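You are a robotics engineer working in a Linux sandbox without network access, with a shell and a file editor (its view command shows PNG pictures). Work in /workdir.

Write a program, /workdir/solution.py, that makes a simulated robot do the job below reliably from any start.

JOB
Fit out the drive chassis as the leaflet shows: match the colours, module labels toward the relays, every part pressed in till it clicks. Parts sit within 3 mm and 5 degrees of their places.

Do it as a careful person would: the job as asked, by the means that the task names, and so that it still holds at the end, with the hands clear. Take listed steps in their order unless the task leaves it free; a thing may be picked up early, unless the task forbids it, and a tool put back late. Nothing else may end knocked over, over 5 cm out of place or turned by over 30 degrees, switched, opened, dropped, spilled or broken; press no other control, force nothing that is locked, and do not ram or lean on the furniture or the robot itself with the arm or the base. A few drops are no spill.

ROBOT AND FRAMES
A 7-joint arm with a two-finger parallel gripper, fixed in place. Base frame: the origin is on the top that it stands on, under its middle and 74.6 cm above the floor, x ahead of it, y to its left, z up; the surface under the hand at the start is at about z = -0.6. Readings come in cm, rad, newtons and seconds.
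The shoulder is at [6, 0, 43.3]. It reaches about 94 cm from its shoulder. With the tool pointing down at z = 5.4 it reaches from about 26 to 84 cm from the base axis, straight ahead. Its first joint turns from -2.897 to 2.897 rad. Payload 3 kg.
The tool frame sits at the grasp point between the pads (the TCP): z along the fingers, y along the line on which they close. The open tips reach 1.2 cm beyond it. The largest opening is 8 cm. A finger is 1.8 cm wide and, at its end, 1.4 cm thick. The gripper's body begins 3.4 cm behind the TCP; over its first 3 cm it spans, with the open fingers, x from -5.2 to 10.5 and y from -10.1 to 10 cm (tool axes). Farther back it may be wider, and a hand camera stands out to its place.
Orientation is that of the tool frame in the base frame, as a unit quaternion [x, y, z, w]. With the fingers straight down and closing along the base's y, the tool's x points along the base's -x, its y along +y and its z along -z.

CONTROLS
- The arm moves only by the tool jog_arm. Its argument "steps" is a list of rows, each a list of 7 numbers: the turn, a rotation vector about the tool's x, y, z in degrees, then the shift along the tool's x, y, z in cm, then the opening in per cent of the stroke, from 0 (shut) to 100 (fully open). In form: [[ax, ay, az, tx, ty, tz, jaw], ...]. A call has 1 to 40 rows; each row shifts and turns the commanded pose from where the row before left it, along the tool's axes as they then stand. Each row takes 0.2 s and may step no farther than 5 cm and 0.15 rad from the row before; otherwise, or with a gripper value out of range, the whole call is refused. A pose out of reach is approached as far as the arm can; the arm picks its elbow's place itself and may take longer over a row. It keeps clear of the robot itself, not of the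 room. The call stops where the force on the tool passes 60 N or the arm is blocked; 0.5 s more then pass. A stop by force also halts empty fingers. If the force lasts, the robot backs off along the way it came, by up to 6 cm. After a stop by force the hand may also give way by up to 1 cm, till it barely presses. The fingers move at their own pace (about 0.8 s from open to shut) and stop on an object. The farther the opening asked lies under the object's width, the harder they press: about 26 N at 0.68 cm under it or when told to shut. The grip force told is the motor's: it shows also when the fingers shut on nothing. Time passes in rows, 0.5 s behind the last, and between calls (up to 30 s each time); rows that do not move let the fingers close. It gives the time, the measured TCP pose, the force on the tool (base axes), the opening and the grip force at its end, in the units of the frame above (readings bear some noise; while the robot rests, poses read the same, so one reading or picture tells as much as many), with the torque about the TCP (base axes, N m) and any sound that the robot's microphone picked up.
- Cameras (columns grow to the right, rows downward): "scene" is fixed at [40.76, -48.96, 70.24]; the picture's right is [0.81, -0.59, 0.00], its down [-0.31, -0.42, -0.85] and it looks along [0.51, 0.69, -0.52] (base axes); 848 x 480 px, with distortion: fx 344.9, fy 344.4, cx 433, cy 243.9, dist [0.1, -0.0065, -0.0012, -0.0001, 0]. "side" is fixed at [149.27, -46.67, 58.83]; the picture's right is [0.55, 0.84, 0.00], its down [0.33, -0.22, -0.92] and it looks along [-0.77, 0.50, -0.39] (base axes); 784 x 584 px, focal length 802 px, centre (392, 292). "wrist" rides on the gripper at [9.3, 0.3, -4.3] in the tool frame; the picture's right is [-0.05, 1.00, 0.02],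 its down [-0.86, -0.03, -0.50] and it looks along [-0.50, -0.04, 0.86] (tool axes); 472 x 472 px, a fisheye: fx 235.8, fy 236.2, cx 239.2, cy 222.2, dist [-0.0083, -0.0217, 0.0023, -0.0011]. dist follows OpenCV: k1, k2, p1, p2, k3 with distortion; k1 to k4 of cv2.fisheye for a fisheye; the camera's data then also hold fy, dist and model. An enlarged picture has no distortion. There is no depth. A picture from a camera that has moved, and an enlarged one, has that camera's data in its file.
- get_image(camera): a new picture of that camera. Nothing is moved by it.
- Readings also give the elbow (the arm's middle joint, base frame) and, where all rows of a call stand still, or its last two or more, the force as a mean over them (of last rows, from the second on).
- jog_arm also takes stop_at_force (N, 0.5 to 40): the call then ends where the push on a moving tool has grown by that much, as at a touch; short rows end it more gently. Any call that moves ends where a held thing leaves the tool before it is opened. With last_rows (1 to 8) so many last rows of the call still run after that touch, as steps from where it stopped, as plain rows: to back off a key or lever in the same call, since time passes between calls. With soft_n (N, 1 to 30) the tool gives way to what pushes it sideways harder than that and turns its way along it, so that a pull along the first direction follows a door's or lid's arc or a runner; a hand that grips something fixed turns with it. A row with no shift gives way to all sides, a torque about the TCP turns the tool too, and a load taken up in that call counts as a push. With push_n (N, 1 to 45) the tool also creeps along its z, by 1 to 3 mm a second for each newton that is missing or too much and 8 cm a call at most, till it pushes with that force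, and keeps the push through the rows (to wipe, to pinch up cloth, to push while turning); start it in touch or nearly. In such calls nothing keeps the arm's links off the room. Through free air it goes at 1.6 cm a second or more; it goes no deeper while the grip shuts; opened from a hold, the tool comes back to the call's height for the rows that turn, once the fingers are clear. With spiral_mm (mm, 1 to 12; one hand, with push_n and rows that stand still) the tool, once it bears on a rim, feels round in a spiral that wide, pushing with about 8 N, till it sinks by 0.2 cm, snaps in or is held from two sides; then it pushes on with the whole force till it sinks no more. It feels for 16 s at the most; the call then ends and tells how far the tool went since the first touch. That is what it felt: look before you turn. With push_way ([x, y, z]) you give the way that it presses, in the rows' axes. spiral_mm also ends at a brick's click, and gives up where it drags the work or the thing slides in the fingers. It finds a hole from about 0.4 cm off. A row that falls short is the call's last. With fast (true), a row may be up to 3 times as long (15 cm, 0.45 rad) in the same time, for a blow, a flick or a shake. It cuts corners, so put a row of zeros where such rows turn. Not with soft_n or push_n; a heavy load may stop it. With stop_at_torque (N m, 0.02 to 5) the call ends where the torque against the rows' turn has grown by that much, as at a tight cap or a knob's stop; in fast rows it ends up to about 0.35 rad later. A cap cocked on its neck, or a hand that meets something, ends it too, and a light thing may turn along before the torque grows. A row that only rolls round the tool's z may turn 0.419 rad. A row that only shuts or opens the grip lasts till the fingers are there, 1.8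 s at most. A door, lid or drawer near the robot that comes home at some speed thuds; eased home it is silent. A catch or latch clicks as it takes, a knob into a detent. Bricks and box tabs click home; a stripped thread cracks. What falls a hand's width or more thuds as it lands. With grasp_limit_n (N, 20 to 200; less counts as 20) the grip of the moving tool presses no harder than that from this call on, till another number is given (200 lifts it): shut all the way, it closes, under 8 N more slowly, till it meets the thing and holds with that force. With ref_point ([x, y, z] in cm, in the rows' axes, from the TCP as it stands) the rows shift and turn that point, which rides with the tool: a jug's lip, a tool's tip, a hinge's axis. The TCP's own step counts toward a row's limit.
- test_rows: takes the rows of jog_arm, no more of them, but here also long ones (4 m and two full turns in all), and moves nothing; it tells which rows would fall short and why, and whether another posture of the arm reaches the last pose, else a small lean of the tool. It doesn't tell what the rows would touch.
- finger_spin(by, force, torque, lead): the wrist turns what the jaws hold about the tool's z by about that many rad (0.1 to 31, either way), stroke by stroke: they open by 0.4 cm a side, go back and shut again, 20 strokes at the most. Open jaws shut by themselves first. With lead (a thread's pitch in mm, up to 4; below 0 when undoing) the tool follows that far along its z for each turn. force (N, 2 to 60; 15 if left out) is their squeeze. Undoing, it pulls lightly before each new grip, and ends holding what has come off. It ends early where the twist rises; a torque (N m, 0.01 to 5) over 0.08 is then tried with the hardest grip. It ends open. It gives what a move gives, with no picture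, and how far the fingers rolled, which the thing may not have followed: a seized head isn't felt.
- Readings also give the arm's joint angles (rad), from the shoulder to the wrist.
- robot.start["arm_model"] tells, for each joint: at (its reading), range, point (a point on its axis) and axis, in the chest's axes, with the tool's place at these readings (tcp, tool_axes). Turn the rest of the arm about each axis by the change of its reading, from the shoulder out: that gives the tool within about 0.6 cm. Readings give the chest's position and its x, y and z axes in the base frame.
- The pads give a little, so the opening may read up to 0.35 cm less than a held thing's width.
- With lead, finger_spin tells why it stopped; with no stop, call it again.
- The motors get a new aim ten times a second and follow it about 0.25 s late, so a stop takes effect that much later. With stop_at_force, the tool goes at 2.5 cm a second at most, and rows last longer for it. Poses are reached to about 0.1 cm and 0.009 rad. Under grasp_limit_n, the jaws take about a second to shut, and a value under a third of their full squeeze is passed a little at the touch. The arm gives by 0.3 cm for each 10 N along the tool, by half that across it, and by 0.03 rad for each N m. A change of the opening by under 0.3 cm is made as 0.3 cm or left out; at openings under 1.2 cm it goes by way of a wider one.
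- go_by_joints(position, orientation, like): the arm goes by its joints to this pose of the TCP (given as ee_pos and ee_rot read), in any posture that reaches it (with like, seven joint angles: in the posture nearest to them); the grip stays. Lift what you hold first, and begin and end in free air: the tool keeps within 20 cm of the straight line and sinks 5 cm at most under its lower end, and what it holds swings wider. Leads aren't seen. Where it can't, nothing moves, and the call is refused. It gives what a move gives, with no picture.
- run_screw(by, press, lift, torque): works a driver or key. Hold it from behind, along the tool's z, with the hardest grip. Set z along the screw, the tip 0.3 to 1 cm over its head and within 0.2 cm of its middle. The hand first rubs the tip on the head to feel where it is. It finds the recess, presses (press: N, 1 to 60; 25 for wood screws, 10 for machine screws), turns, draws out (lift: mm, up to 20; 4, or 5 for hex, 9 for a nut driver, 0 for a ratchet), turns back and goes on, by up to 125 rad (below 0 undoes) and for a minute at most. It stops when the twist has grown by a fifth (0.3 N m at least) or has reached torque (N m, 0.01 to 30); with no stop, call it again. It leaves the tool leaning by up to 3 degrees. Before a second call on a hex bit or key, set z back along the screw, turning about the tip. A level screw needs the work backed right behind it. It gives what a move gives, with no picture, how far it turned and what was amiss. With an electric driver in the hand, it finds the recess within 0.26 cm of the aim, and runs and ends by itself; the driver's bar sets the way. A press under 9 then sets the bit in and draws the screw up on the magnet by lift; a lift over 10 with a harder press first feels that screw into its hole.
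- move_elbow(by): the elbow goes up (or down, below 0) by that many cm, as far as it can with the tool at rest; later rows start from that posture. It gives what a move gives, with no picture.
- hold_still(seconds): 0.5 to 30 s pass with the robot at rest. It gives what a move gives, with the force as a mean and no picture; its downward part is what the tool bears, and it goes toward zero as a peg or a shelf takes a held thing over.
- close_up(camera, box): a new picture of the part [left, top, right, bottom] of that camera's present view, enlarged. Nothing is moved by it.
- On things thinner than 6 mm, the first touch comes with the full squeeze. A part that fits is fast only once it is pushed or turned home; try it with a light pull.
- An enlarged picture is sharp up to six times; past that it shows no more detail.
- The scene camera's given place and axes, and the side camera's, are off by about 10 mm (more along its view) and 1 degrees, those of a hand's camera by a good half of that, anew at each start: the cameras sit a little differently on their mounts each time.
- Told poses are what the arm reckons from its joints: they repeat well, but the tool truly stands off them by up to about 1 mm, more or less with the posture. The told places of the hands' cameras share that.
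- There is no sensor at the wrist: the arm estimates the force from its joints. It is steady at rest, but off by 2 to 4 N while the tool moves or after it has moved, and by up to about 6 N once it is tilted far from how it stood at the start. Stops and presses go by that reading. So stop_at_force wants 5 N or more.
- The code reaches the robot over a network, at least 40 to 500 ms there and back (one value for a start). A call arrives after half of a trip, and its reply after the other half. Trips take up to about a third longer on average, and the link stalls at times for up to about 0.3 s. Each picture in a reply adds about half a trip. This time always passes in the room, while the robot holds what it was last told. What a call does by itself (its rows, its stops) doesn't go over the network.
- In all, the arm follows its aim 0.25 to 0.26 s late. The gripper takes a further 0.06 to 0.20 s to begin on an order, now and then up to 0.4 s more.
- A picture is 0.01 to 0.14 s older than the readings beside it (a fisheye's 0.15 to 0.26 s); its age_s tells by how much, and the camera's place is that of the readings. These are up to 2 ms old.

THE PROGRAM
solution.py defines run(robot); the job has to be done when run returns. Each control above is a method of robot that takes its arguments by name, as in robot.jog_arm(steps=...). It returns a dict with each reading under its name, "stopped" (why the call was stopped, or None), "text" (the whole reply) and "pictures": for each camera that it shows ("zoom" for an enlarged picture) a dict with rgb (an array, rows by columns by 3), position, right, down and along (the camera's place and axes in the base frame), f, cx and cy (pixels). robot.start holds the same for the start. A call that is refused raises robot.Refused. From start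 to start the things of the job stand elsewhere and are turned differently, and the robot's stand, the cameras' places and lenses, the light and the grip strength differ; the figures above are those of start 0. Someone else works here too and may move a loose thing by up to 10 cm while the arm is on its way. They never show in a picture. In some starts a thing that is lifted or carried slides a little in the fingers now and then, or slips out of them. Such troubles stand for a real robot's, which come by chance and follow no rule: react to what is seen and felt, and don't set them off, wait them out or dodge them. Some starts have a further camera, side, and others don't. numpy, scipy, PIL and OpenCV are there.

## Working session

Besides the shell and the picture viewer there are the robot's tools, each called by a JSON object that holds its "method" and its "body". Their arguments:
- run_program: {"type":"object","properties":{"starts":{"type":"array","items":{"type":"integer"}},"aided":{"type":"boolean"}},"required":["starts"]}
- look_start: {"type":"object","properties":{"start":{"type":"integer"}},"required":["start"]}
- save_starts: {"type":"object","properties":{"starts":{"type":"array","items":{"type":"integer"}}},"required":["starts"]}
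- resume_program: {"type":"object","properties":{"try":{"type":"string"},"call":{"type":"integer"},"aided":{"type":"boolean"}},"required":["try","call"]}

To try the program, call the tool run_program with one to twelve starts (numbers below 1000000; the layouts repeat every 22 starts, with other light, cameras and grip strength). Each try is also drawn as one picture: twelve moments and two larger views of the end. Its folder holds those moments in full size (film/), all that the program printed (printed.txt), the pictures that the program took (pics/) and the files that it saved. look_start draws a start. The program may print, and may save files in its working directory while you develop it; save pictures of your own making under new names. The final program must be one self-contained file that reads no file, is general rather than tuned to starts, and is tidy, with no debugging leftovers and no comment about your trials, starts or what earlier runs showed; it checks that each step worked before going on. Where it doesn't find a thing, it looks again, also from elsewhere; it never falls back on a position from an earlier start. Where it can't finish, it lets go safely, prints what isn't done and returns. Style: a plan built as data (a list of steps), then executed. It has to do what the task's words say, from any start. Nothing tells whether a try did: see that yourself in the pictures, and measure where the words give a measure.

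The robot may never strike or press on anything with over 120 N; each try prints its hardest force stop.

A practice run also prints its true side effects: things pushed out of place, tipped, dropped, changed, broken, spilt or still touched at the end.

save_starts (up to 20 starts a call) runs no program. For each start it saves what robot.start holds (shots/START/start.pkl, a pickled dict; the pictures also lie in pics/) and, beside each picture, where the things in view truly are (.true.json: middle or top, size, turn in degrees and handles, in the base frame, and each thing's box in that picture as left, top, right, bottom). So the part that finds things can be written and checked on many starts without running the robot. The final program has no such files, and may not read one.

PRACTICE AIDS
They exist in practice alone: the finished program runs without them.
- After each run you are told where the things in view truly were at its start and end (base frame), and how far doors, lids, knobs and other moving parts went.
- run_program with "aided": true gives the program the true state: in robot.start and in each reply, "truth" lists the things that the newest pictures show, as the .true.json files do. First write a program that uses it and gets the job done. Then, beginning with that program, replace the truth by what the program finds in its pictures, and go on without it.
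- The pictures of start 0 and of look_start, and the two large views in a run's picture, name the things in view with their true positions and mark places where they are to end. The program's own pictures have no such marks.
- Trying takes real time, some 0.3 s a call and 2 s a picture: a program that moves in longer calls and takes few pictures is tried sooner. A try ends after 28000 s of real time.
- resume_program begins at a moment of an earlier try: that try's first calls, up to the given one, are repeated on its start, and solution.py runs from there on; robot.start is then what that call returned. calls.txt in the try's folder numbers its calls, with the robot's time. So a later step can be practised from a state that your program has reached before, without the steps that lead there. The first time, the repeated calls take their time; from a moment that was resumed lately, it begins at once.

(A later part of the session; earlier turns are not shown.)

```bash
            raise Setback("it slipped out")
        return self.arm.tool[2, 3] - goal[2, 3]

    def sight(self, views):
        """Takes another picture of the part where it rests. Gives how far it is from where it was thought to be."""
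        part = self.part
        views.append(self.arm.close_view(part.T[:3, 3], self.radius))
        T, score = self.bench.track(part, part.T, views, LEVEL)
        distance, angle = gap(T, part.T)
        if score < 0.55 or distance > 0.6 or (angle > 10 and part.kind != "battery"):
            raise Setback("it doesn't lie where it did")
        part.T, moved = T, T[:3, 3] - part.T[:3, 3]
        return moved

    def hold(self, T):
        """Notes that the part is in the hand, at this pose."""
        self.part.T = T
        self.grip = replace(self.grip, tools=inverse(T) @ self.arm.tool)
        self.arm.load = self.part.shape.solids.moved(inverse(self.grip.tools))

    def take(self, grip):
        arm, part, views = self.arm, self.part, []
        goal = part.T @ grip.tools
        arm.grip(grip.openings)
        self.hover(goal)
        goal = shifted(goal, self.sight(views))
        height = part.boxes().reach(Z).max() + self.riders[:6].moved(goal).reach(-Z).max()
        arm.glide(shifted(goal, (height + 0.5) * Z), 0.5, stop_at_force=12)
        goal = shifted(goal, self.sight(views))
        arm.glide(shifted(goal, (height + 0.2) * Z), 0.3)
        arm.jog(goal, 0.25, stop_at_force=8)
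        if gap(arm.tool, goal)[0] > 0.35:
            raise Setback("the fingers met something")
        arm.grip(0)
        if not -0.5 < arm.width - grip.widths < 0.15:
            arm.grip(grip.openings)
            raise Setback("the grip didn't take")
        self.grip, self.taken_at = grip, goal
        T = nudged(part.T, np.r_[np.cross(part.T[:3, :3] @ grip.tools[:3, 1], arm.tool[:3, 1]), 0 * Z])
        self.hold(shifted(T, -arm.tool[:3, 1] * (inverse(arm.tool) @ T @ grip.tools)[1, 3]))
        self.rise()

    def measure(self):
        """Looks at how the part sits in the fingers."""
        expected = self.arm.tool @ inverse(self.grip.tools)
        T, score = self.bench.track(self.part, expected, [self.arm.close_view(expected[:3, 3], self.radius)])
        if score < 0.5:
            raise Setback("it can't be made out in the fingers")
        self.hold(T)

    def aim_for(self, move, views):
        """Looks at the part in the fingers and at the move's holder. Gives the tool's pose and opening at the end."""
        arm, holder = self.arm, move.holder
        self.measure()
        if holder:
            views.append(arm.close_view(move.T[:3, 3], 5 if holder.kind == "module" else 9))
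            views[-1].hand += arm.load.moved(arm.tool).grown(0.15)
            move.T = self.bench.refit(holder, views, self.part) @ move.T
        goal, obstacles = move.T @ self.grip.tools, self.bench.obstacles(self.part)
        for leeway in (0, 0.25):
            openings, costs = best_openings(goal[None], self.grip.widths[None], LEAVING, obstacles.grown(-leeway))
            if np.isfinite(costs[0]):
                return goal, openings[0]
        raise Setback("it has slid too far in the fingers")

    def ease_off(self):
        self.arm.jog(pose(self.arm.aim[:3, :3], self.arm.tool[:3, 3] - 0.12 * Z), 0.4)

    def push(self, goal, hardest):
        """Pushes straight down in short steps till there is a click. Tells whether the part got down to the goal."""
        arm, rest = self.arm, self.arm.force
        rim = FOOT_LENGTH[self.part.kind] * self.bench.scale - 0.12
        for _ in range(30):
            force, height = arm.force - rest, arm.tool[2, 3] - goal[2, 3]
            if arm.clicked or force[2] > (hardest if height < rim else min(hardest, 18)) or height < -1.6:
                break
            if arm.jog(shifted(arm.aim, GIVE * force * (1, 1, 0) - (0.25 if force[2] < 12 else 0.15) * Z)):
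                break
        if arm.clicked:
            arm.jog(shifted(arm.aim, -0.2 * Z))
        self.ease_off()
        return arm.clicked or arm.tool[2, 3] - goal[2, 3] < 0.25

    def put(self, move):
        """Sets the part down, or presses it into its hole, and lets go of it."""
        arm, part, views = self.arm, self.part, []
        seating = move.holder is part.holder
        height = 3.0 if seating and part.kind == "module" else 1.7
        self.hover(move.T @ self.grip.tools)
        goal, opening = self.aim_for(move, views)
        for across, along in OFFSETS:
            arm.glide(shifted(goal, (height + 0.7) * Z), 0.5, stop_at_force=15)
            goal, opening = self.aim_for(move, views)
            goal = shifted(goal, across * np.cross(goal[:3, 1], Z) + along * goal[:3, 1])
            arm.glide(shifted(goal, height * Z), 0.2)
            goal = shifted(goal, (arm.aim[:3, 3] - arm.tool[:3, 3]) * (0.5, 0.5, 0))
            arm.glide(shifted(goal, (height - 0.3) * Z), 0.2)
            arm.clicked = False
            left = self.touch_down(goal, 0.6)
            if not seating and abs(left) < 0.35 or move.holder and self.push(goal, HARDEST_PUSH if seating else 6):
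                return self.let_go(opening)
            if not move.holder:
                break
        raise Setback("it didn't come down where it should")

    def let_go(self, opening):
        self.part.T = self.arm.tool @ inverse(self.grip.tools)
        self.grip, self.arm.load = None, Boxes()
        self.arm.grip(opening)

    def drag(self, tool, way):
        """Slides the part along this way under the shut fingertips."""
        arm = self.arm
        arm.grip(0)
        self.hover(tool)
        self.sight([])
        arm.glide(shifted(tool, 2 * Z), 0.5, stop_at_force=12)
        if self.touch_down(tool, 0.7) < -0.5:
            raise Setback("it isn't under the fingers")
        arm.jog(shifted(arm.aim, way), 0.35, push_n=7, push_way=(-arm.aim[2, :3]).tolist())
        arm.aim, self.part.T = arm.tool, shifted(self.part.T, 0.9 * way)
        self.rise()
        self.bench.find(self.part)

    def at_seat(self, T):
        misfits = np.array([gap(T, seat) for seat in self.part.seats()])
        return misfits[0, 0] < 0.3 and (misfits[:, 1].min() < 5 or self.part.kind == "battery" and T[2, 2] > 0.995)

    def check_seated(self):
        """Looks whether the part stays in its seat: from where the hand is, and in doubt from other places."""
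        part, bench = self.part, self.bench
        T, score = bench.track(part, part.T, [self.arm.close_view(part.T[:3, 3], self.radius)], LEVEL)
        if not (self.arm.clicked and score > 0.6 and self.at_seat(T)):
            bench.find(part)
        part.seated = self.at_seat(part.T)

    def advance(self, seating=True):
        """Makes the part's next move. Tells whether there was one."""
        part = self.part
        if part.T is None:
            self.bench.find(part)
        planner = Planner(self.bench, part, self.shunned)
        grips = planner.picks(planner.things)
        awkwardness = grips.costs.min(initial=np.inf)
        drag = planner.drag(awkwardness) if awkwardness > AWKWARD else None
        move = None if drag else planner.choose(grips, seating)
        if move:
            self.take(move.grip)
            self.put(move)
            part.T = move.T
            self.rise()
            if move.holder is part.holder:
                self.check_seated()
        elif drag := drag or planner.drag(np.inf):
            self.drag(*drag)
        return bool(move or drag)

    def put_back(self):
        """Sets the part down where it was taken or, failing that, where the hand is."""
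        arm = self.arm
        try:
            self.rise()
            self.hover(self.taken_at)
            arm.jog(shifted(self.taken_at, 2.5 * Z), 0.5, stop_at_force=10)
        finally:
            if arm.width > 0.4:
                arm.jog(shifted(arm.aim, (self.taken_at[2, 3] - arm.aim[2, 3]) * Z), 0.2, stop_at_force=7)
            self.let_go(self.grip.openings)

    def recover(self):
        """After a setback: empties the hand, takes it up, and finds the part again."""
        bench, part, holding = self.bench, self.part, self.grip and self.arm.width > 0.4
        if self.heading_for is not None and (holding or not self.grip):
            self.shunned.append(self.heading_for)
        if holding:
            self.put_back()
        elif self.grip:
            self.let_go(self.grip.openings)
            part.T[2, 3] -= bench.obstacles(part).first_hit(part.T[:3, 3], -Z[None]).clip(0, 40)[0] - 1
        self.rise()
        if holding:
            bench.resurvey(SURVEY)
        bench.find(part)


E
python3 - <<'E'
from ed import Ed
Ed('90').cut('def fit(',None,'''def work_on(bench, part, done, seating):
    """Moves the part on till done() holds, recovering from setbacks as long as there is hope."""
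    handler, setbacks, upset = Handler(bench, part), 0, False
    for _ in range(MOST_MOVES):
        try:
            if upset:
                handler.recover()
                upset = False
            if done() or setbacks > MOST_SETBACKS:
                return
            if not handler.advance(seating) and not (seating and move_neighbour(bench, part)):
                raise Setback("there is no way to take it")
        except Setback as why:
            print(f"{part.name}: {why}")
            setbacks, upset = setbacks + 1, True
            if setbacks > MOST_SETBACKS + 1:
                return


def move_aside(bench, part):
    first = part.T
    work_on(bench, part, lambda: part.T is not None and gap(part.T, first)[0] > 6, seating=False)


def move_neighbour(bench, part):
    """Moves aside the nearest loose part, if there is one close by."""
    loose = [other for other in bench.parts if other is not part and other.T is not None and not other.seated]
    nearest = min(loose, key=lambda other: gap(other.T, part.T)[0], default=None)
    if nearest is None or gap(nearest.T, part.T)[0] > 10:
        return False
    move_aside(bench, nearest)
    return True


def clear_away(bench, part):
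    work_on(bench, part, lambda: part.T is None or not Planner(bench, part).in_the_way(), seating=False)


def fit(bench, part):
    if part.holder.seated:
        work_on(bench, part, lambda: part.seated, seating=True)


def run(robot):
    bench = Bench(Arm(robot))
    bench.parts = kit(bench.chassis, MODULE_COLOURS, FUSE_COLOURS)
    plan = ([(Bench.find_fixtures,), (Bench.find_parts,)]
            + [(clear_away, part) for part in bench.parts[1:]]
            + [(fit, part) for part in bench.parts])
    try:
        for step, *arguments in plan:
            step(bench, *arguments)
    except Setback as why:
        print(f"Stopped: {why}")
    missing = [part.name for part in bench.parts if not part.seated]
    print("Not done: " + ", ".join(missing) if missing else "All parts are in.")
''').r('''("red", "blue")
''','''("red", "blue")
MOST_MOVES, MOST_SETBACKS = 9, 2
''')
e=Ed('h.py')
e.r(" if m.grip.square else 'D'","").r("'clicks',s.arm.clicks","'click',s.arm.clicked").r("lambda s,b,p:snap","lambda s,b,p,*a:snap").r("('sight','measure','inspect')","('sight','measure','inspect','check_seated')")
e.r("_fp=fit_pose","""wrap(Planner,'drag',after=lambda s,r,c,w:L('DRAG',s.part.name,round(w,1),r and (P(r[0]),r[1])))
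wrap(Handler,'check_seated',lambda s:z(),lambda s,*a:L('  CHECK',s.part.name,s.part.seated,round(H.score,2)))
wrap(Handler,'push',lambda s,*a:setattr(H,'F',0),lambda s,r,c,g,*a:L('  push',r,s.arm.clicked,'peak',H.F,'left %.2f'%(s.arm.tool[2,3]-g[2,3])))
_fp=fit_pose""").r("r=_fp(*a,**k); H.agree=r[1]","r=_fp(*a,**k); H.agree=max(r[1],getattr(H,'agree',0))").r("lambda s,h,*a:h.T,","lambda s,h,*a:(setattr(H,'agree',0),h.T)[1],")
e.r("            if 'ee_pos' in rep:\n","            if 'ee_pos' in rep:\n                H.F=max(getattr(H,'F',0),rep['force'][2])\n")
e.r("    try: _run(Spy(robot))\n","    import contextlib\n    try:\n        with contextlib.redirect_stdout(H.log): _run(Spy(robot))\n")
Ed('S.py').r(" if m.grip.square else 'D'","").r("b.find=lambda p:None","b.search=lambda *p:None")
open('t10.py','w').write('''from S import *
from multiprocessing import Pool
def step(b,p,seating):
    pl=Planner(b,p); g=pl.picks(pl.things); a=g.costs.min(initial=np.inf)
    d=pl.drag(a) if a>AWKWARD else None
    m=None if d else pl.choose(g,seating)
    if m: p.T=m.T; p.seated=m.holder is p.holder; return say(p,m)+' '
    d=d or pl.drag(np.inf)
    if d: p.T=shifted(p.T,d[1]); return 'DRAG%.0f '%np.linalg.norm(d[1])
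    return 'NONE '
def one(k):
    if not glob.glob(RUNS[k]+'/parts.pkl'): return
    b=planning_bench(k); t=time.time(); out=f'{k} '
    for p in b.parts[1:]:
        for it in range(4):
            if Planner(b,p).in_the_way(): out+=f'({p.name} {step(b,p,False)})'
    for p in b.parts:
        out+=f'|{p.kind[0].upper()} '
        for it in range(5):
            out+=step(b,p,True)
            if p.seated or out.endswith('NONE '): break
        p.T=p.seats()[0]; p.seated=True
    import re
    print(re.sub(r'y-(29|30)/\\+60>stand','U',re.sub(r'[xy][+-][0-8]/[+-][0-8]>','',out)).replace('seat:','S'),round(time.time()-t),flush=True)
if __name__=='__main__': Pool(2).map(one,[int(a) for a in sys.argv[1:]] or list(RUNS),1)
''')
E
time python3 t10.py 2>&1 | tail -30
```

```text
110 |M y+60/+60>stand:7 S1 |M DRAG6 y+60/+60>stand:8 S1 |M lie:11 y+60/+60>stand:6 S1 |M lie:12 y+60/+60>stand:6 S1 |P lie:14 y+60/+60>stand:9 S1 |P S1 |P DRAG3 lie:14 y+60/+60>stand:9 S1 |P DRAG3 y+60/+60>stand:11 S1 |R S1 |R y-15/-15>lie:16 y+60/+60>stand:8 S2 |R NONE |F DRAG2 z+4/+4>lie:25 y-37/-37>slot:11 S3 |F lie:17 y-37/-37>slot:11 S3 |B y+15/+15>stand:33 stand:32 stand:32 stand:32 stand:32  39
112 |M y-45/-45>stand:6 S1 |M lie:11 y+52/+52>stand:6 S1 |M y+60/+60>stand:6 S1 |M lie:11 y+52/+52>stand:6 S1 |P lie:14 y+60/+60>stand:7 S1 |P y+0/+0!>lie:13 y+60/+60>stand:7 S1 |P S1 |P DRAG8 y+60/+60>stand:8 S1 |R DRAG9 y+14/+14>lie:13 y+52/+52>stand:6 S1 |R S2 |R S2 |F DRAG3 y+52/+52>slot:12 S3 |F S3 |B stand:33 stand:32 stand:32 stand:32 stand:32  40
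111 |M lie:11 y+60/+60>stand:6 S1 |M S1 |M S1 |M y-15/-15>lie:12 y+52/+52>stand:6 S1 |P lie:14 y+60/+60>stand:7 S1 |P S1 |P S1 |P y+60/+60!>stand:10 S1 |R lie:13 y+52/+52>stand:6 S1 |R S3 |R S3 |F y-37/-37>slot:12 S4 |F S4 |B stand:33 stand:33 stand:33 stand:33 stand:33  31
113 (relay K2 z-15/-15!!>lie:23 )|M S1 |M S1 |M y-52/-52>stand:8 S1 |M S1 |P lie:13 y+52/+52>stand:7 S1 |P DRAG4 lie:14 y+52/+52>stand:7 S1 |P S1 |P S1 |R DRAG6 y+60/+60>stand:9 S1 |R y+60/+60>stand:9 S3 |R x-15/-15>S5 |F DRAG4 y-37/-37>slot:13 S4 |F y+52/+52>slot:15 S4 |B stand:32 stand:32 stand:32 stand:32 stand:32  35
116 |M S1 |M y-45/-45!!>stand:10 S1 |M y+60/+60>stand:7 S1 |M y-60/-60>stand:7 S1 |P S1 |P DRAG7 lie:14 y+60/+60>stand:7 S1 |P S1 |P lie:13 y+60/+60>stand:7 S1 |R z-7/-7>lie:17 y-45/-45>stand:6 S1 |R S2 |R y+15/+15>stand:8 S2 |F y-37/-37>slot:13 S3 |F lie:18 y+44/+44>slot:11 S3 |B stand:33 stand:33 stand:33 stand:33 stand:33  35
114 (teal module DRAG4 )(teal module y+37/+37>lie:13 )(yellow plug z+0/+0>lie:21 )(relay K2 DRAG4 )|M y+60/+60>stand:6 S1 |M y+60/+60>stand:7 S1 |M y-52/-52>stand:8 S1 |M y+60/+60>stand:7 S1 |P lie:14 y+60/+60>stand:7 S1 |P lie:13 y+60/+60>stand:7 S1 |P y+60/+60>stand:8 S1 |P lie:13 y+60/+60>stand:7 S1 |R DRAG3 lie:12 y+52/+52>stand:6 S1 |R lie:14 y+52/+52>stand:8 S3 |R S2 |F y-45/-45>slot:14 S3 |F DRAG6 y-37/-37>slot:12 S3 |B stand:33 stand:33 stand:33 stand:33 stand:33  46
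117 |M S1 |M y+0/+0!>lie:13 y+60/+60>stand:6 S1 |M S1 |M S1 |P DRAG3 lie:13 y+60/+60>stand:7 S1 |P y+60/+60>stand:9 S1 |P S1 |P DRAG3 lie:14 y+60/+60>stand:7 S1 |R S1 |R S3 |R DRAG4 y+60/+60>stand:10 S3 |F y+60/+60>slot:11 S4 |F DRAG8 lie:17 y+60/+60>slot:11 S3 |B stand:33 stand:32 stand:32 stand:32 stand:32  34
118 |M S1 |M S1 |M y+60/+60>stand:7 S1 |M S1 |P y+60/+60>stand:8 S1 |P y-15/-15!>lie:15 y+52/+52>stand:7 S1 |P S1 |P lie:13 y+52/+52>stand:7 S1 |R DRAG8 y-45/-45>stand:10 S1 |R S2 |R S2 |F DRAG8 y-37/-37>slot:12 S4 |F y+25/+25>lie:20 y+52/+52>slot:11 S3 |B stand:33 stand:33 stand:32 stand:32 stand:32  27
119 (relay K1 DRAG3 )(relay K1 DRAG12 )|M S1 |M S1 |M S1 |M S1 |P lie:14 y+60/+60>stand:7 S1 |P lie:15 y+60/+60>stand:7 S1 |P S1 |P S1 |R lie:12 y+60/+60>stand:7 S1 |R S2 |R S2 |F slot:8 S3 |F DRAG6 y-37/-37>slot:11 S3 |B stand:33 stand:33 stand:33 stand:33 stand:33  33
129 (relay K3 z+0/+0>lie:16 )|M DRAG9 x+22/+22>S4 |M S2 |M y+60/+60>stand:7 S1 |M S1 |P lie:17 y+60/+60>stand:9 S1 |P lie:15 y+60/+60>stand:9 S1 |P S2 |P lie:15 y+60/+60>stand:9 S1 |R S2 |R DRAG7 lie:14 y+60/+60>stand:8 S2 |R y+60/+60>stand:8 S2 |F y+60/+60>slot:12 S5 |F lie:18 y+60/+60>slot:11 S4 |B x+37/+37>stand:33 stand:32 stand:32 stand:32 stand:32  34
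131 (red fuse DRAG4 )(red fuse DRAG4 )|M S1 |M lie:12 y+60/+60>stand:6 S1 |M y+60/+60>stand:7 S1 |M S1 |P NONE |P y+15/+15>lie:14 y+60/+60>stand:7 S1 |P S1 |P y+15/+15>lie:14 y+60/+60>stand:7 S1 |R S1 |R S3 |R S3 |F lie:19 y+45/+45>slot:12 S4 |F DRAG9 y+10/+10>lie:19 y+45/+45>slot:12 S4 |B stand:33 stand:32 stand:32 stand:32 stand:32  32
real	3m42.489s
user	6m39.621s
sys	0m2.432s
```

```bash
cd /workdir/dev && wc -l src/*.py && cat src/10_geometry.py src/20_shapes.py
```

```text
  240 src/10_geometry.py
  126 src/20_shapes.py
  134 src/30_view.py
  243 src/40_arm.py
  159 src/50_fixtures.py
  126 src/60_parts.py
  318 src/70_scene.py
  310 src/80_planning.py
  234 src/85_handling.py
   73 src/90_job.py
 1963 total
"""Fits out the drive chassis: modules, terminal plugs, relays, fuses and the clock battery.

Everything is found with the wrist camera, by fitting box models to the edges in its pictures.
Lengths are in cm, poses are 4 x 4 matrices in the base frame.
"""
import itertools
import re
from dataclasses import dataclass, replace
from functools import cache, partial

import cv2
import numpy as np
from scipy.optimize import least_squares
from scipy.sparse import csr_matrix
from scipy.spatial.transform import Rotation

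X, Y, Z = np.eye(3)
DEG = np.pi / 180


# ---------------------------------------------------------------- geometry

def unit(v):
    return v / (np.linalg.norm(v, axis=-1, keepdims=True) + 1e-12)


def dot(a, b):
    return np.einsum("...i,...i->...", a, b)


def turn(vector):
    return Rotation.from_rotvec(vector).as_matrix()


def turn_vector(matrix):
    return Rotation.from_matrix(matrix).as_rotvec()


def pose(rotation=np.eye(3), at=(0, 0, 0)):
    batch = np.broadcast_shapes(np.shape(rotation)[:-2], np.shape(at)[:-1])
    T = np.zeros(batch + (4, 4))
    T[..., :3, :3], T[..., :3, 3], T[..., 3, 3] = rotation, at, 1
    return T


def inverse(T):
    return np.linalg.inv(T)


def shifted(T, by):
    return pose(at=by) @ T


def apply(T, points):
    return np.asarray(points) @ T[:3, :3].T + T[:3, 3]


def heading(angle):
    return np.array([np.cos(angle), np.sin(angle), 0.0])


def with_up(up, yaws):
    """Orientations in which the part's direction up points up, turned by these degrees."""
    side = unit(np.cross(Y if abs(up[1]) < 0.9 else Z, up))
    return turn(np.outer(yaws, Z) * DEG) @ np.array([side, np.cross(up, side), up])


def gap(A, B):
    """Distance and angle in degrees between two poses."""
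    return (np.linalg.norm(A[:3, 3] - B[:3, 3]),
            np.linalg.norm(turn_vector(A[:3, :3].T @ B[:3, :3])) / DEG)


class Boxes:
    """A set of solid boxes, each with a pose and half sizes."""

    def __init__(self, poses=(), halves=()):
        self.poses = np.reshape(poses, (-1, 4, 4))
        self.halves = np.reshape(halves, (-1, 3))

    def __add__(self, other):
        return Boxes(np.r_[self.poses, other.poses], np.r_[self.halves, other.halves])

    def __getitem__(self, chosen):
        return Boxes(self.poses[chosen], self.halves[chosen])

    def moved(self, T):
        return Boxes(T @ self.poses, self.halves)

    def grown(self, by):
        return Boxes(self.poses, np.maximum(self.halves + by, 0.01))

    def reach(self, way):
        """How far each box reaches in this direction."""
        return self.poses[:, :3, 3] @ way + dot(np.abs(way @ self.poses[:, :3, :3]), self.halves)

    def distances(self, points):
        """Signed distance of each point from each box, as boxes by points."""
        local = (points[None] - self.poses[:, None, :3, 3]) @ self.poses[:, :3, :3]
        over = np.abs(local) - self.halves[:, None]
        outside = np.maximum(over, 0)
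        return np.sqrt(dot(outside, outside)) + np.minimum(over.max(-1), 0)

    def near(self, point, radius):
        return self[self.distances(np.array([point]))[:, 0] < radius]

    def clearance(self, poses, halves, enough=3.0):
        """How far other boxes stay from these, by their separating axes; at most enough."""
        batch = poses.shape[:-2]
        poses, halves = poses.reshape(-1, 4, 4), np.broadcast_to(halves, batch + (3,)).reshape(-1, 3)
        room = np.full(len(poses), enough)
        reach = dot(np.abs(poses[:, :3, :3]), halves[:, None]) + enough
        for T, half in zip(self.poses, self.halves):
            apart = poses[:, :3, 3] - T[:3, 3]
            close = np.flatnonzero((np.abs(apart) < reach + np.abs(T[:3, :3]) @ half).all(1) & (room > -0.5))
            if not len(close):
                continue
            R, t, size = T[:3, :3].T @ poses[close, :3, :3], apart[close] @ T[:3, :3], halves[close]
            A, i, j = np.abs(R), [1, 2, 0], [2, 0, 1]
            own = np.abs(t) - half - dot(A, size[:, None])
            other = np.abs((t[:, None] @ R)[:, 0]) - size - half @ A
            crossed = (np.abs(t[:, j, None] * R[:, i] - t[:, i, None] * R[:, j])
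                       - half[i, None] * A[:, j] - half[j, None] * A[:, i]
                       - size[:, None, i] * A[:, :, j] - size[:, None, j] * A[:, :, i])
            crossed = np.where(A < 0.995, crossed / np.sqrt(np.maximum(1 - A ** 2, 1e-3)), -np.inf)
            room[close] = np.minimum(room[close], np.c_[own, other, crossed.reshape(-1, 9)].max(1))
        return room.reshape(batch)

    def first_hit(self, eye, rays):
        """Where each ray first enters a box, in multiples of its length."""
        hit = np.full(len(rays), np.inf)
        ways = unit(rays)
        for T, half in zip(self.poses, self.halves):
            to_box = T[:3, 3] - eye
            slack = to_box @ to_box - half @ half
            aimed = np.flatnonzero(ways @ to_box > (np.sqrt(slack) if slack > 0 else -np.inf))
            if len(aimed):
                pace = 1 / (T[:3, :3].T @ rays[aimed].T + 1e-12)
                middle, spread = (to_box @ T[:3, :3])[:, None] * pace, half[:, None] * np.abs(pace)
                enter, leave = (middle - spread).max(0), (middle + spread).min(0)
                hit[aimed] = np.minimum(hit[aimed], np.where((enter < leave) & (enter > 0), enter, np.inf))
        return hit


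class Shape:
    """A rigid model: solids, points along its edges and painted points on its faces.

    Extents are given at full size, as (low, high) or as a width about zero.
    """

    def __init__(self, scale, spacing):
        self.scale, self.spacing = scale, spacing
        self.solids = Boxes()
        self.lines = []
        self.skin = np.zeros((0, 6))
        self.paint = np.zeros(0, "U8")

    def bounds(self, *extents):
        spans = [(-e / 2, e / 2) if np.isscalar(e) else sorted(e) for e in extents]
        return self.scale * np.array(spans, float).T

    def line(self, a, b, normal, other, bevel=0.0, outline_only=False, fine=False):
        count = int(np.linalg.norm(b - a) / self.scale / self.spacing + 0.77) or 1
        for t in (np.arange(count) + 0.8) / (count + 0.6):
            self.lines.append([*(a + t * (b - a)), *unit(b - a), *normal, *other, bevel, outline_only, fine])

    def solid(self, x, y, z):
        low, high = self.bounds(x, y, z)
        self.solids += Boxes(pose(at=(low + high) / 2), (high - low) / 2)
        return (low + high) / 2, (high - low) / 2

    def coat(self, points, normals, paint):
        self.skin = np.r_[self.skin, np.c_[points, np.broadcast_to(normals, np.shape(points))]]
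        self.paint = np.r_[self.paint, [paint] * len(points)]

    def box(self, x, y, z, paint="", bevel=0.0, joined=()):
        """A solid box. Faces whose normals are listed in joined have no edges of their own."""
        middle, half = self.solid(x, y, z)
        faces = [n for n in (X, -X, Y, -Y, Z, -Z) if not any(n @ j > 0.5 for j in joined)]
        for n, m in itertools.combinations(faces, 2):
            if n @ m == 0:
                corner, along = middle + (n + m) * half, np.cross(n, m) * (half - bevel)
                self.line(corner - along, corner + along, n, m, bevel)
        for n in faces if paint else ():
            counts = np.where(n, 1, np.ceil(half / self.spacing / 1.5)).astype(int)
            grid = np.array(list(itertools.product(*[(2 * np.arange(c) + 1) / c - 1 for c in counts])))
            self.coat(middle + (grid + n) * half, n, paint)

    def patch(self, x, y, z, normal=Z, paint=""):
        """A rectangle on a face: a label, or the mouth of a hole."""
        low, high = self.bounds(x, y, z)
        middle, half = (low + high) / 2, (high - low) / 2
        fine = np.median(half) < 0.15
        for n in (X, -X, Y, -Y, Z, -Z):
            if n @ normal == 0:
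                along = np.cross(n, normal) * half
                self.line(middle + n * half - along, middle + n * half + along, normal, normal, fine=fine)
        self.paint[(np.abs(self.skin[:, :3] - middle) < half + 0.05).all(1)] = paint

    def ring(self, x, y, z, radius, normal=Z, height=0.0, paint=""):
        """A circular edge; with a height, also the wall of the drum behind it."""
        for angle in np.arange(24) * 15 * DEG:
            out, along = heading(angle), heading(angle + np.pi / 2)
            at = self.scale * (np.array([x, y, z]) + radius * out)
            self.lines.append([*at, *along, *normal, *out, 0, False, False])
            if height:
                wall = -self.scale * height * normal
                self.line(at, at + wall, heading(angle - 7.5 * DEG), heading(angle + 7.5 * DEG), 0, True)
                self.coat(at + np.outer((0.15, 0.5, 0.85), wall), out, paint)

    def done(self):
        self.lines = np.array(self.lines)
        self.fine = self.lines[:, 14] > 0
        centres = self.solids.poses[:, :3, 3]
        self.low, self.high = (centres - self.solids.halves).min(0), (centres + self.solids.halves).max(0)
        return self

    def edges_from(self, eye, chosen=slice(None)):
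        """Edge points as seen from eye (in the shape's frame), their directions and weights."""
        lines = self.lines[chosen]
        at, along, n, m = lines[:, 0:3], lines[:, 3:6], lines[:, 6:9], lines[:, 9:12]
        bevel, outline_only = lines[:, 12], lines[:, 13] > 0
        sight = unit(eye - at)
        front, back = np.maximum(dot(n, sight), dot(m, sight)), np.minimum(dot(n, sight), dot(m, sight))
        across = unit(np.cross(along, sight))
        across *= np.sign(dot(across, n + m))[:, None]
        bulge = np.where((back < 0)[:, None], across, unit(n + m))
        facing = np.where(outline_only, front > 0, np.clip(front / 0.2, 0, 1))
        weight = facing * np.where(back < 0, 1, np.where(outline_only, 0, np.where(bevel > 0.02, 0.3, 1)))
        return at + bevel[:, None] * (bulge - n - m), along, weight


def span(middle, width):
    return middle - width / 2, middle + width / 2


def level(at):
    return at, at


# ---------------------------------------------------------------- the things of the job

BOARD_TOP, TRAY_TOP = 1.6, 2.0
MODULE_X, MODULE_Y = (-8.4, -2.8, 2.8, 8.4), 3.6
RELAY_X, FUSE_X, BATTERY_X, FRONT_Y = (-9.0, -4.8, -0.6), (3.2, 6.2), 9.6, -4.8
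PLUG_ON_MODULE = (0, 1.3, 3.65)
MODULE_FOOT_Y, FUSE_SHOULDER = 0.8, 0.6
FOOT_LENGTH = {"module": 0.9, "plug": 0.8, "relay": 0.8, "fuse": 1.0, "battery": 1.05}
SLOPE_WHEN_LYING = {"fuse": 0.075, "relay": -0.017}
MODULE_LABELS = [(x, -0.9, 3.4) for x in MODULE_X]
FUSE_LABELS = [(x, -7.3, 2.2) for x in FUSE_X]
LABELS = MODULE_LABELS + FUSE_LABELS + [(x, -7.3, 2.0) for x in RELAY_X] + [(BATTERY_X, -7.3, 2.4)]
NARROW_SLOTS = ([(x, 7.0, 0.52, 2.53) for x in (-1.0, 3.5)]
                + [(x, y, 1.12, 2.53) for x, y in ((-6, -9), (0, -9), (6, -9), (0, -1.2))])
TRAY_SLOTS = {
    "module tray": [(x, y, 1.12, 3.73) for x in (-4.2, 4.2) for y in (-5.4, 7.0)],
    "plug tray": NARROW_SLOTS + [(x, y, 1.52, 2.13) for x, y in ((-6, -1.2), (6, -1.2), (-6, 7))],
}
LEAFLET_FACE = pose(turn(X * 60 * DEG), (0, 0, 0.5))
ROBOT_STAND = Boxes(pose(at=[(-4, 0, 3), (3, 0, 30)]), [(19.5, 22.5, 7.5), (10, 12, 22)])


def chassis_shape(scale):
    shape = Shape(scale, 0.4)
    shape.solid(24, 17.6, (0, 1.4))
    shape.box(23, 16.6, (1.4, BOARD_TOP), joined=[-Z])
    for x, y, width in LABELS:
        shape.patch(span(x, width), span(y, 1.12), level(BOARD_TOP))
    for x in MODULE_X:
        shape.box(span(x, 2.2), span(MODULE_Y, 6.56), (BOARD_TOP, 2.6), joined=[-Z, Y, -Y])
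        shape.patch(span(x, 1.26), span(MODULE_Y + MODULE_FOOT_Y, 3.84), level(2.6))
        for end in (-1, 1):
            lip, wall, back = MODULE_Y + end * np.array([2.6, 3.28, 3.6])
            shape.box(span(x, 3.32), (wall, back), (BOARD_TOP, 4.55), joined=[-Z, Z, -end * Y])
            for side in (-1, 1):
                shape.box(span(x + side * 1.51, 0.3), (lip, wall), (BOARD_TOP, 4.55),
                          joined=[-Z, Z, end * Y, -side * X])
    sockets = [(x, 2.4, 3.0, 1.66, 2.26, 2.48) for x in RELAY_X] + [(x, 1.4, 3.4, 0.65, 2.65, 2.68) for x in FUSE_X]
    for x, width, length, hole_width, hole_length, top in sockets:
        shape.box(span(x, width), span(FRONT_Y, length), (BOARD_TOP, top), joined=[-Z])
        shape.patch(span(x, hole_width), span(FRONT_Y, hole_length), level(top))
    shape.solid(span(BATTERY_X, 2.2), span(FRONT_Y, 2.2), (BOARD_TOP, 2.72))
    for radius in (0.91, 1.23):
        shape.ring(BATTERY_X, FRONT_Y, 2.72, radius)
    return shape.done()


def tray_shape(scale, name):
    shape = Shape(scale, 0.4)
    shape.box(20, 26, (0, TRAY_TOP), joined=[-Z])
    for x, y, width, length in TRAY_SLOTS[name]:
        shape.patch(span(x, width), span(y, length), level(TRAY_TOP))
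    return shape.done()


def leaflet_shape():
    shape = Shape(1.0, 1.0)
    corners = apply(LEAFLET_FACE, [(-21, 0, 0), (21, 0, 0), (21, 30, 0), (-21, 30, 0)])
    for a, b in zip(corners, np.roll(corners, 1, 0)):
        shape.line(a, b, LEAFLET_FACE[:3, 2], LEAFLET_FACE[:3, 2])
    shape.solids = Boxes(LEAFLET_FACE @ pose(at=(0, 15, -0.3)), (21, 15.3, 0.3))
    shape.solid(42, (0, 19.3), (0, 0.4))
    for height in (5, 10, 15, 20):
        shape.solid(30, (0.6 * height, 19.3), (0, height))
    return shape.done()


def part_shape(scale, kind):
    """Parts stand with z up, their thin side along x and a module's label toward -y."""
    shape = Shape(scale, 0.3 if kind == "module" else 0.15)

    def foot(width, y, low, high, paint):
        shape.box(width, y, (low + 0.18, high), paint, joined=[Z])
        shape.box(width - 0.2, (y[0] + 0.1, y[1] - 0.1), (low, low + 0.18), paint, joined=[Z])

    if kind == "module":
        shape.box(2.6, 6.4, (-2.2, 2.2), "body", 0.13, joined=[Z])
        shape.box(2.6, (-3.2, -0.6), (2.2, 3.1), "body", 0.13, joined=[-Z, Y])
        shape.box(2.6, (-0.6, 3.2), (2.2, 3.1), "body", joined=[-Z, -Y])
        foot(1.0, span(MODULE_FOOT_Y, 3.6), -3.1, -2.2, "metal")
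        shape.patch(1.26, span(1.3, 2.66), level(3.1), paint="mixed")
        shape.patch(2.1, (-2.7, -1.3), level(3.1), paint="mixed")
        shape.patch(2.1, level(-3.2), (0.75, 2.13), -Y, "mixed")
        for side, vent in itertools.product((-1, 1), range(-3, 4)):
            shape.patch(level(side * 1.31), span(0.6 * vent - 0.09, 0.22), (-1.0, 1.2), side * X, "mixed")
    elif kind == "plug":
        shape.box(1.6, 3.2, (-0.55, 1.35), "body", 0.12)
        foot(1.0, (-1.2, 1.2), -1.35, -0.55, "black")
    elif kind == "relay":
        shape.box(2.1, 2.7, (-0.7, 2.08), "body", 0.13, joined=[-Z])
        shape.box(2.2, 2.8, (-1.3, -0.7), "black", 0.1)
        foot(1.4, (-1.0, 1.0), -2.1, -1.3, "metal")
        shape.patch(0.82, 0.82, level(2.11), paint="mixed")
    elif kind == "fuse":
        shape.box(0.9, 2.9, (-0.6, 1.2), "body", 0.1, joined=[Z])
        shape.box(1.2, 3.0, (1.2, 1.6), "body", 0.1)
        foot(0.4, (-1.2, 1.2), -1.6, -0.6, "metal")
    else:
        for x, y in ((1.25, 1.25), (1.68, 0.6), (0.6, 1.68)):
            shape.solid(x, y, (-1.6, 1.7))
        shape.ring(0, 0, 1.54, 0.84, Z, 3.08, "body")
        shape.ring(0, 0, -1.54, 0.84, -Z)
        shape.ring(0, 0, 1.7, 0.28)
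        for end in (Z, -Z):
            shape.coat(scale * (1.6 * end + 0.45 * np.array([X, -X, Y, -Y])), end, "metal")
    return shape.done()


@cache
def hand_boxes(opening):
    """Three boxes for each finger, two for the body, then what stands out of it; in the tool frame."""
    hand, inner = Shape(1.0, 1.0), opening / 2
    for side in (-1, 1):
        hand.solid(1.8, (side * inner, side * (inner + 1.4)), (-0.7, 1.2))
        hand.solids += Boxes(pose(turn(X * side * 30 * DEG), (0, side * (inner + 1.55), -1.35)), (0.9, 0.35, 1.18))
        hand.solid(2.1, (side * (inner + 1.1), side * (inner + 2.6)), (-3.4, -2.1))
    hand.solid(4.2, 20.2, (-5.5, -3.4))
    hand.solid(5.8, 20.2, (-12.5, -5.5))
    hand.solid((-5.25, -2.9), 3.1, (-8.0, -4.4))
    hand.solid(8.8, 8.8, (-27, -10.5))
    hand.solid((0, 9), (-9, 0), (-16, -11))
    camera = Boxes([pose(turn(Y * -34 * DEG), (9.25, 0, -6.4)), pose(turn(Y * -25 * DEG), (5.7, 0, -8.1))],
                   [(1.2, 1.25, 1.2), (3.3, 0.6, 0.6)])
    return hand.solids + camera
```

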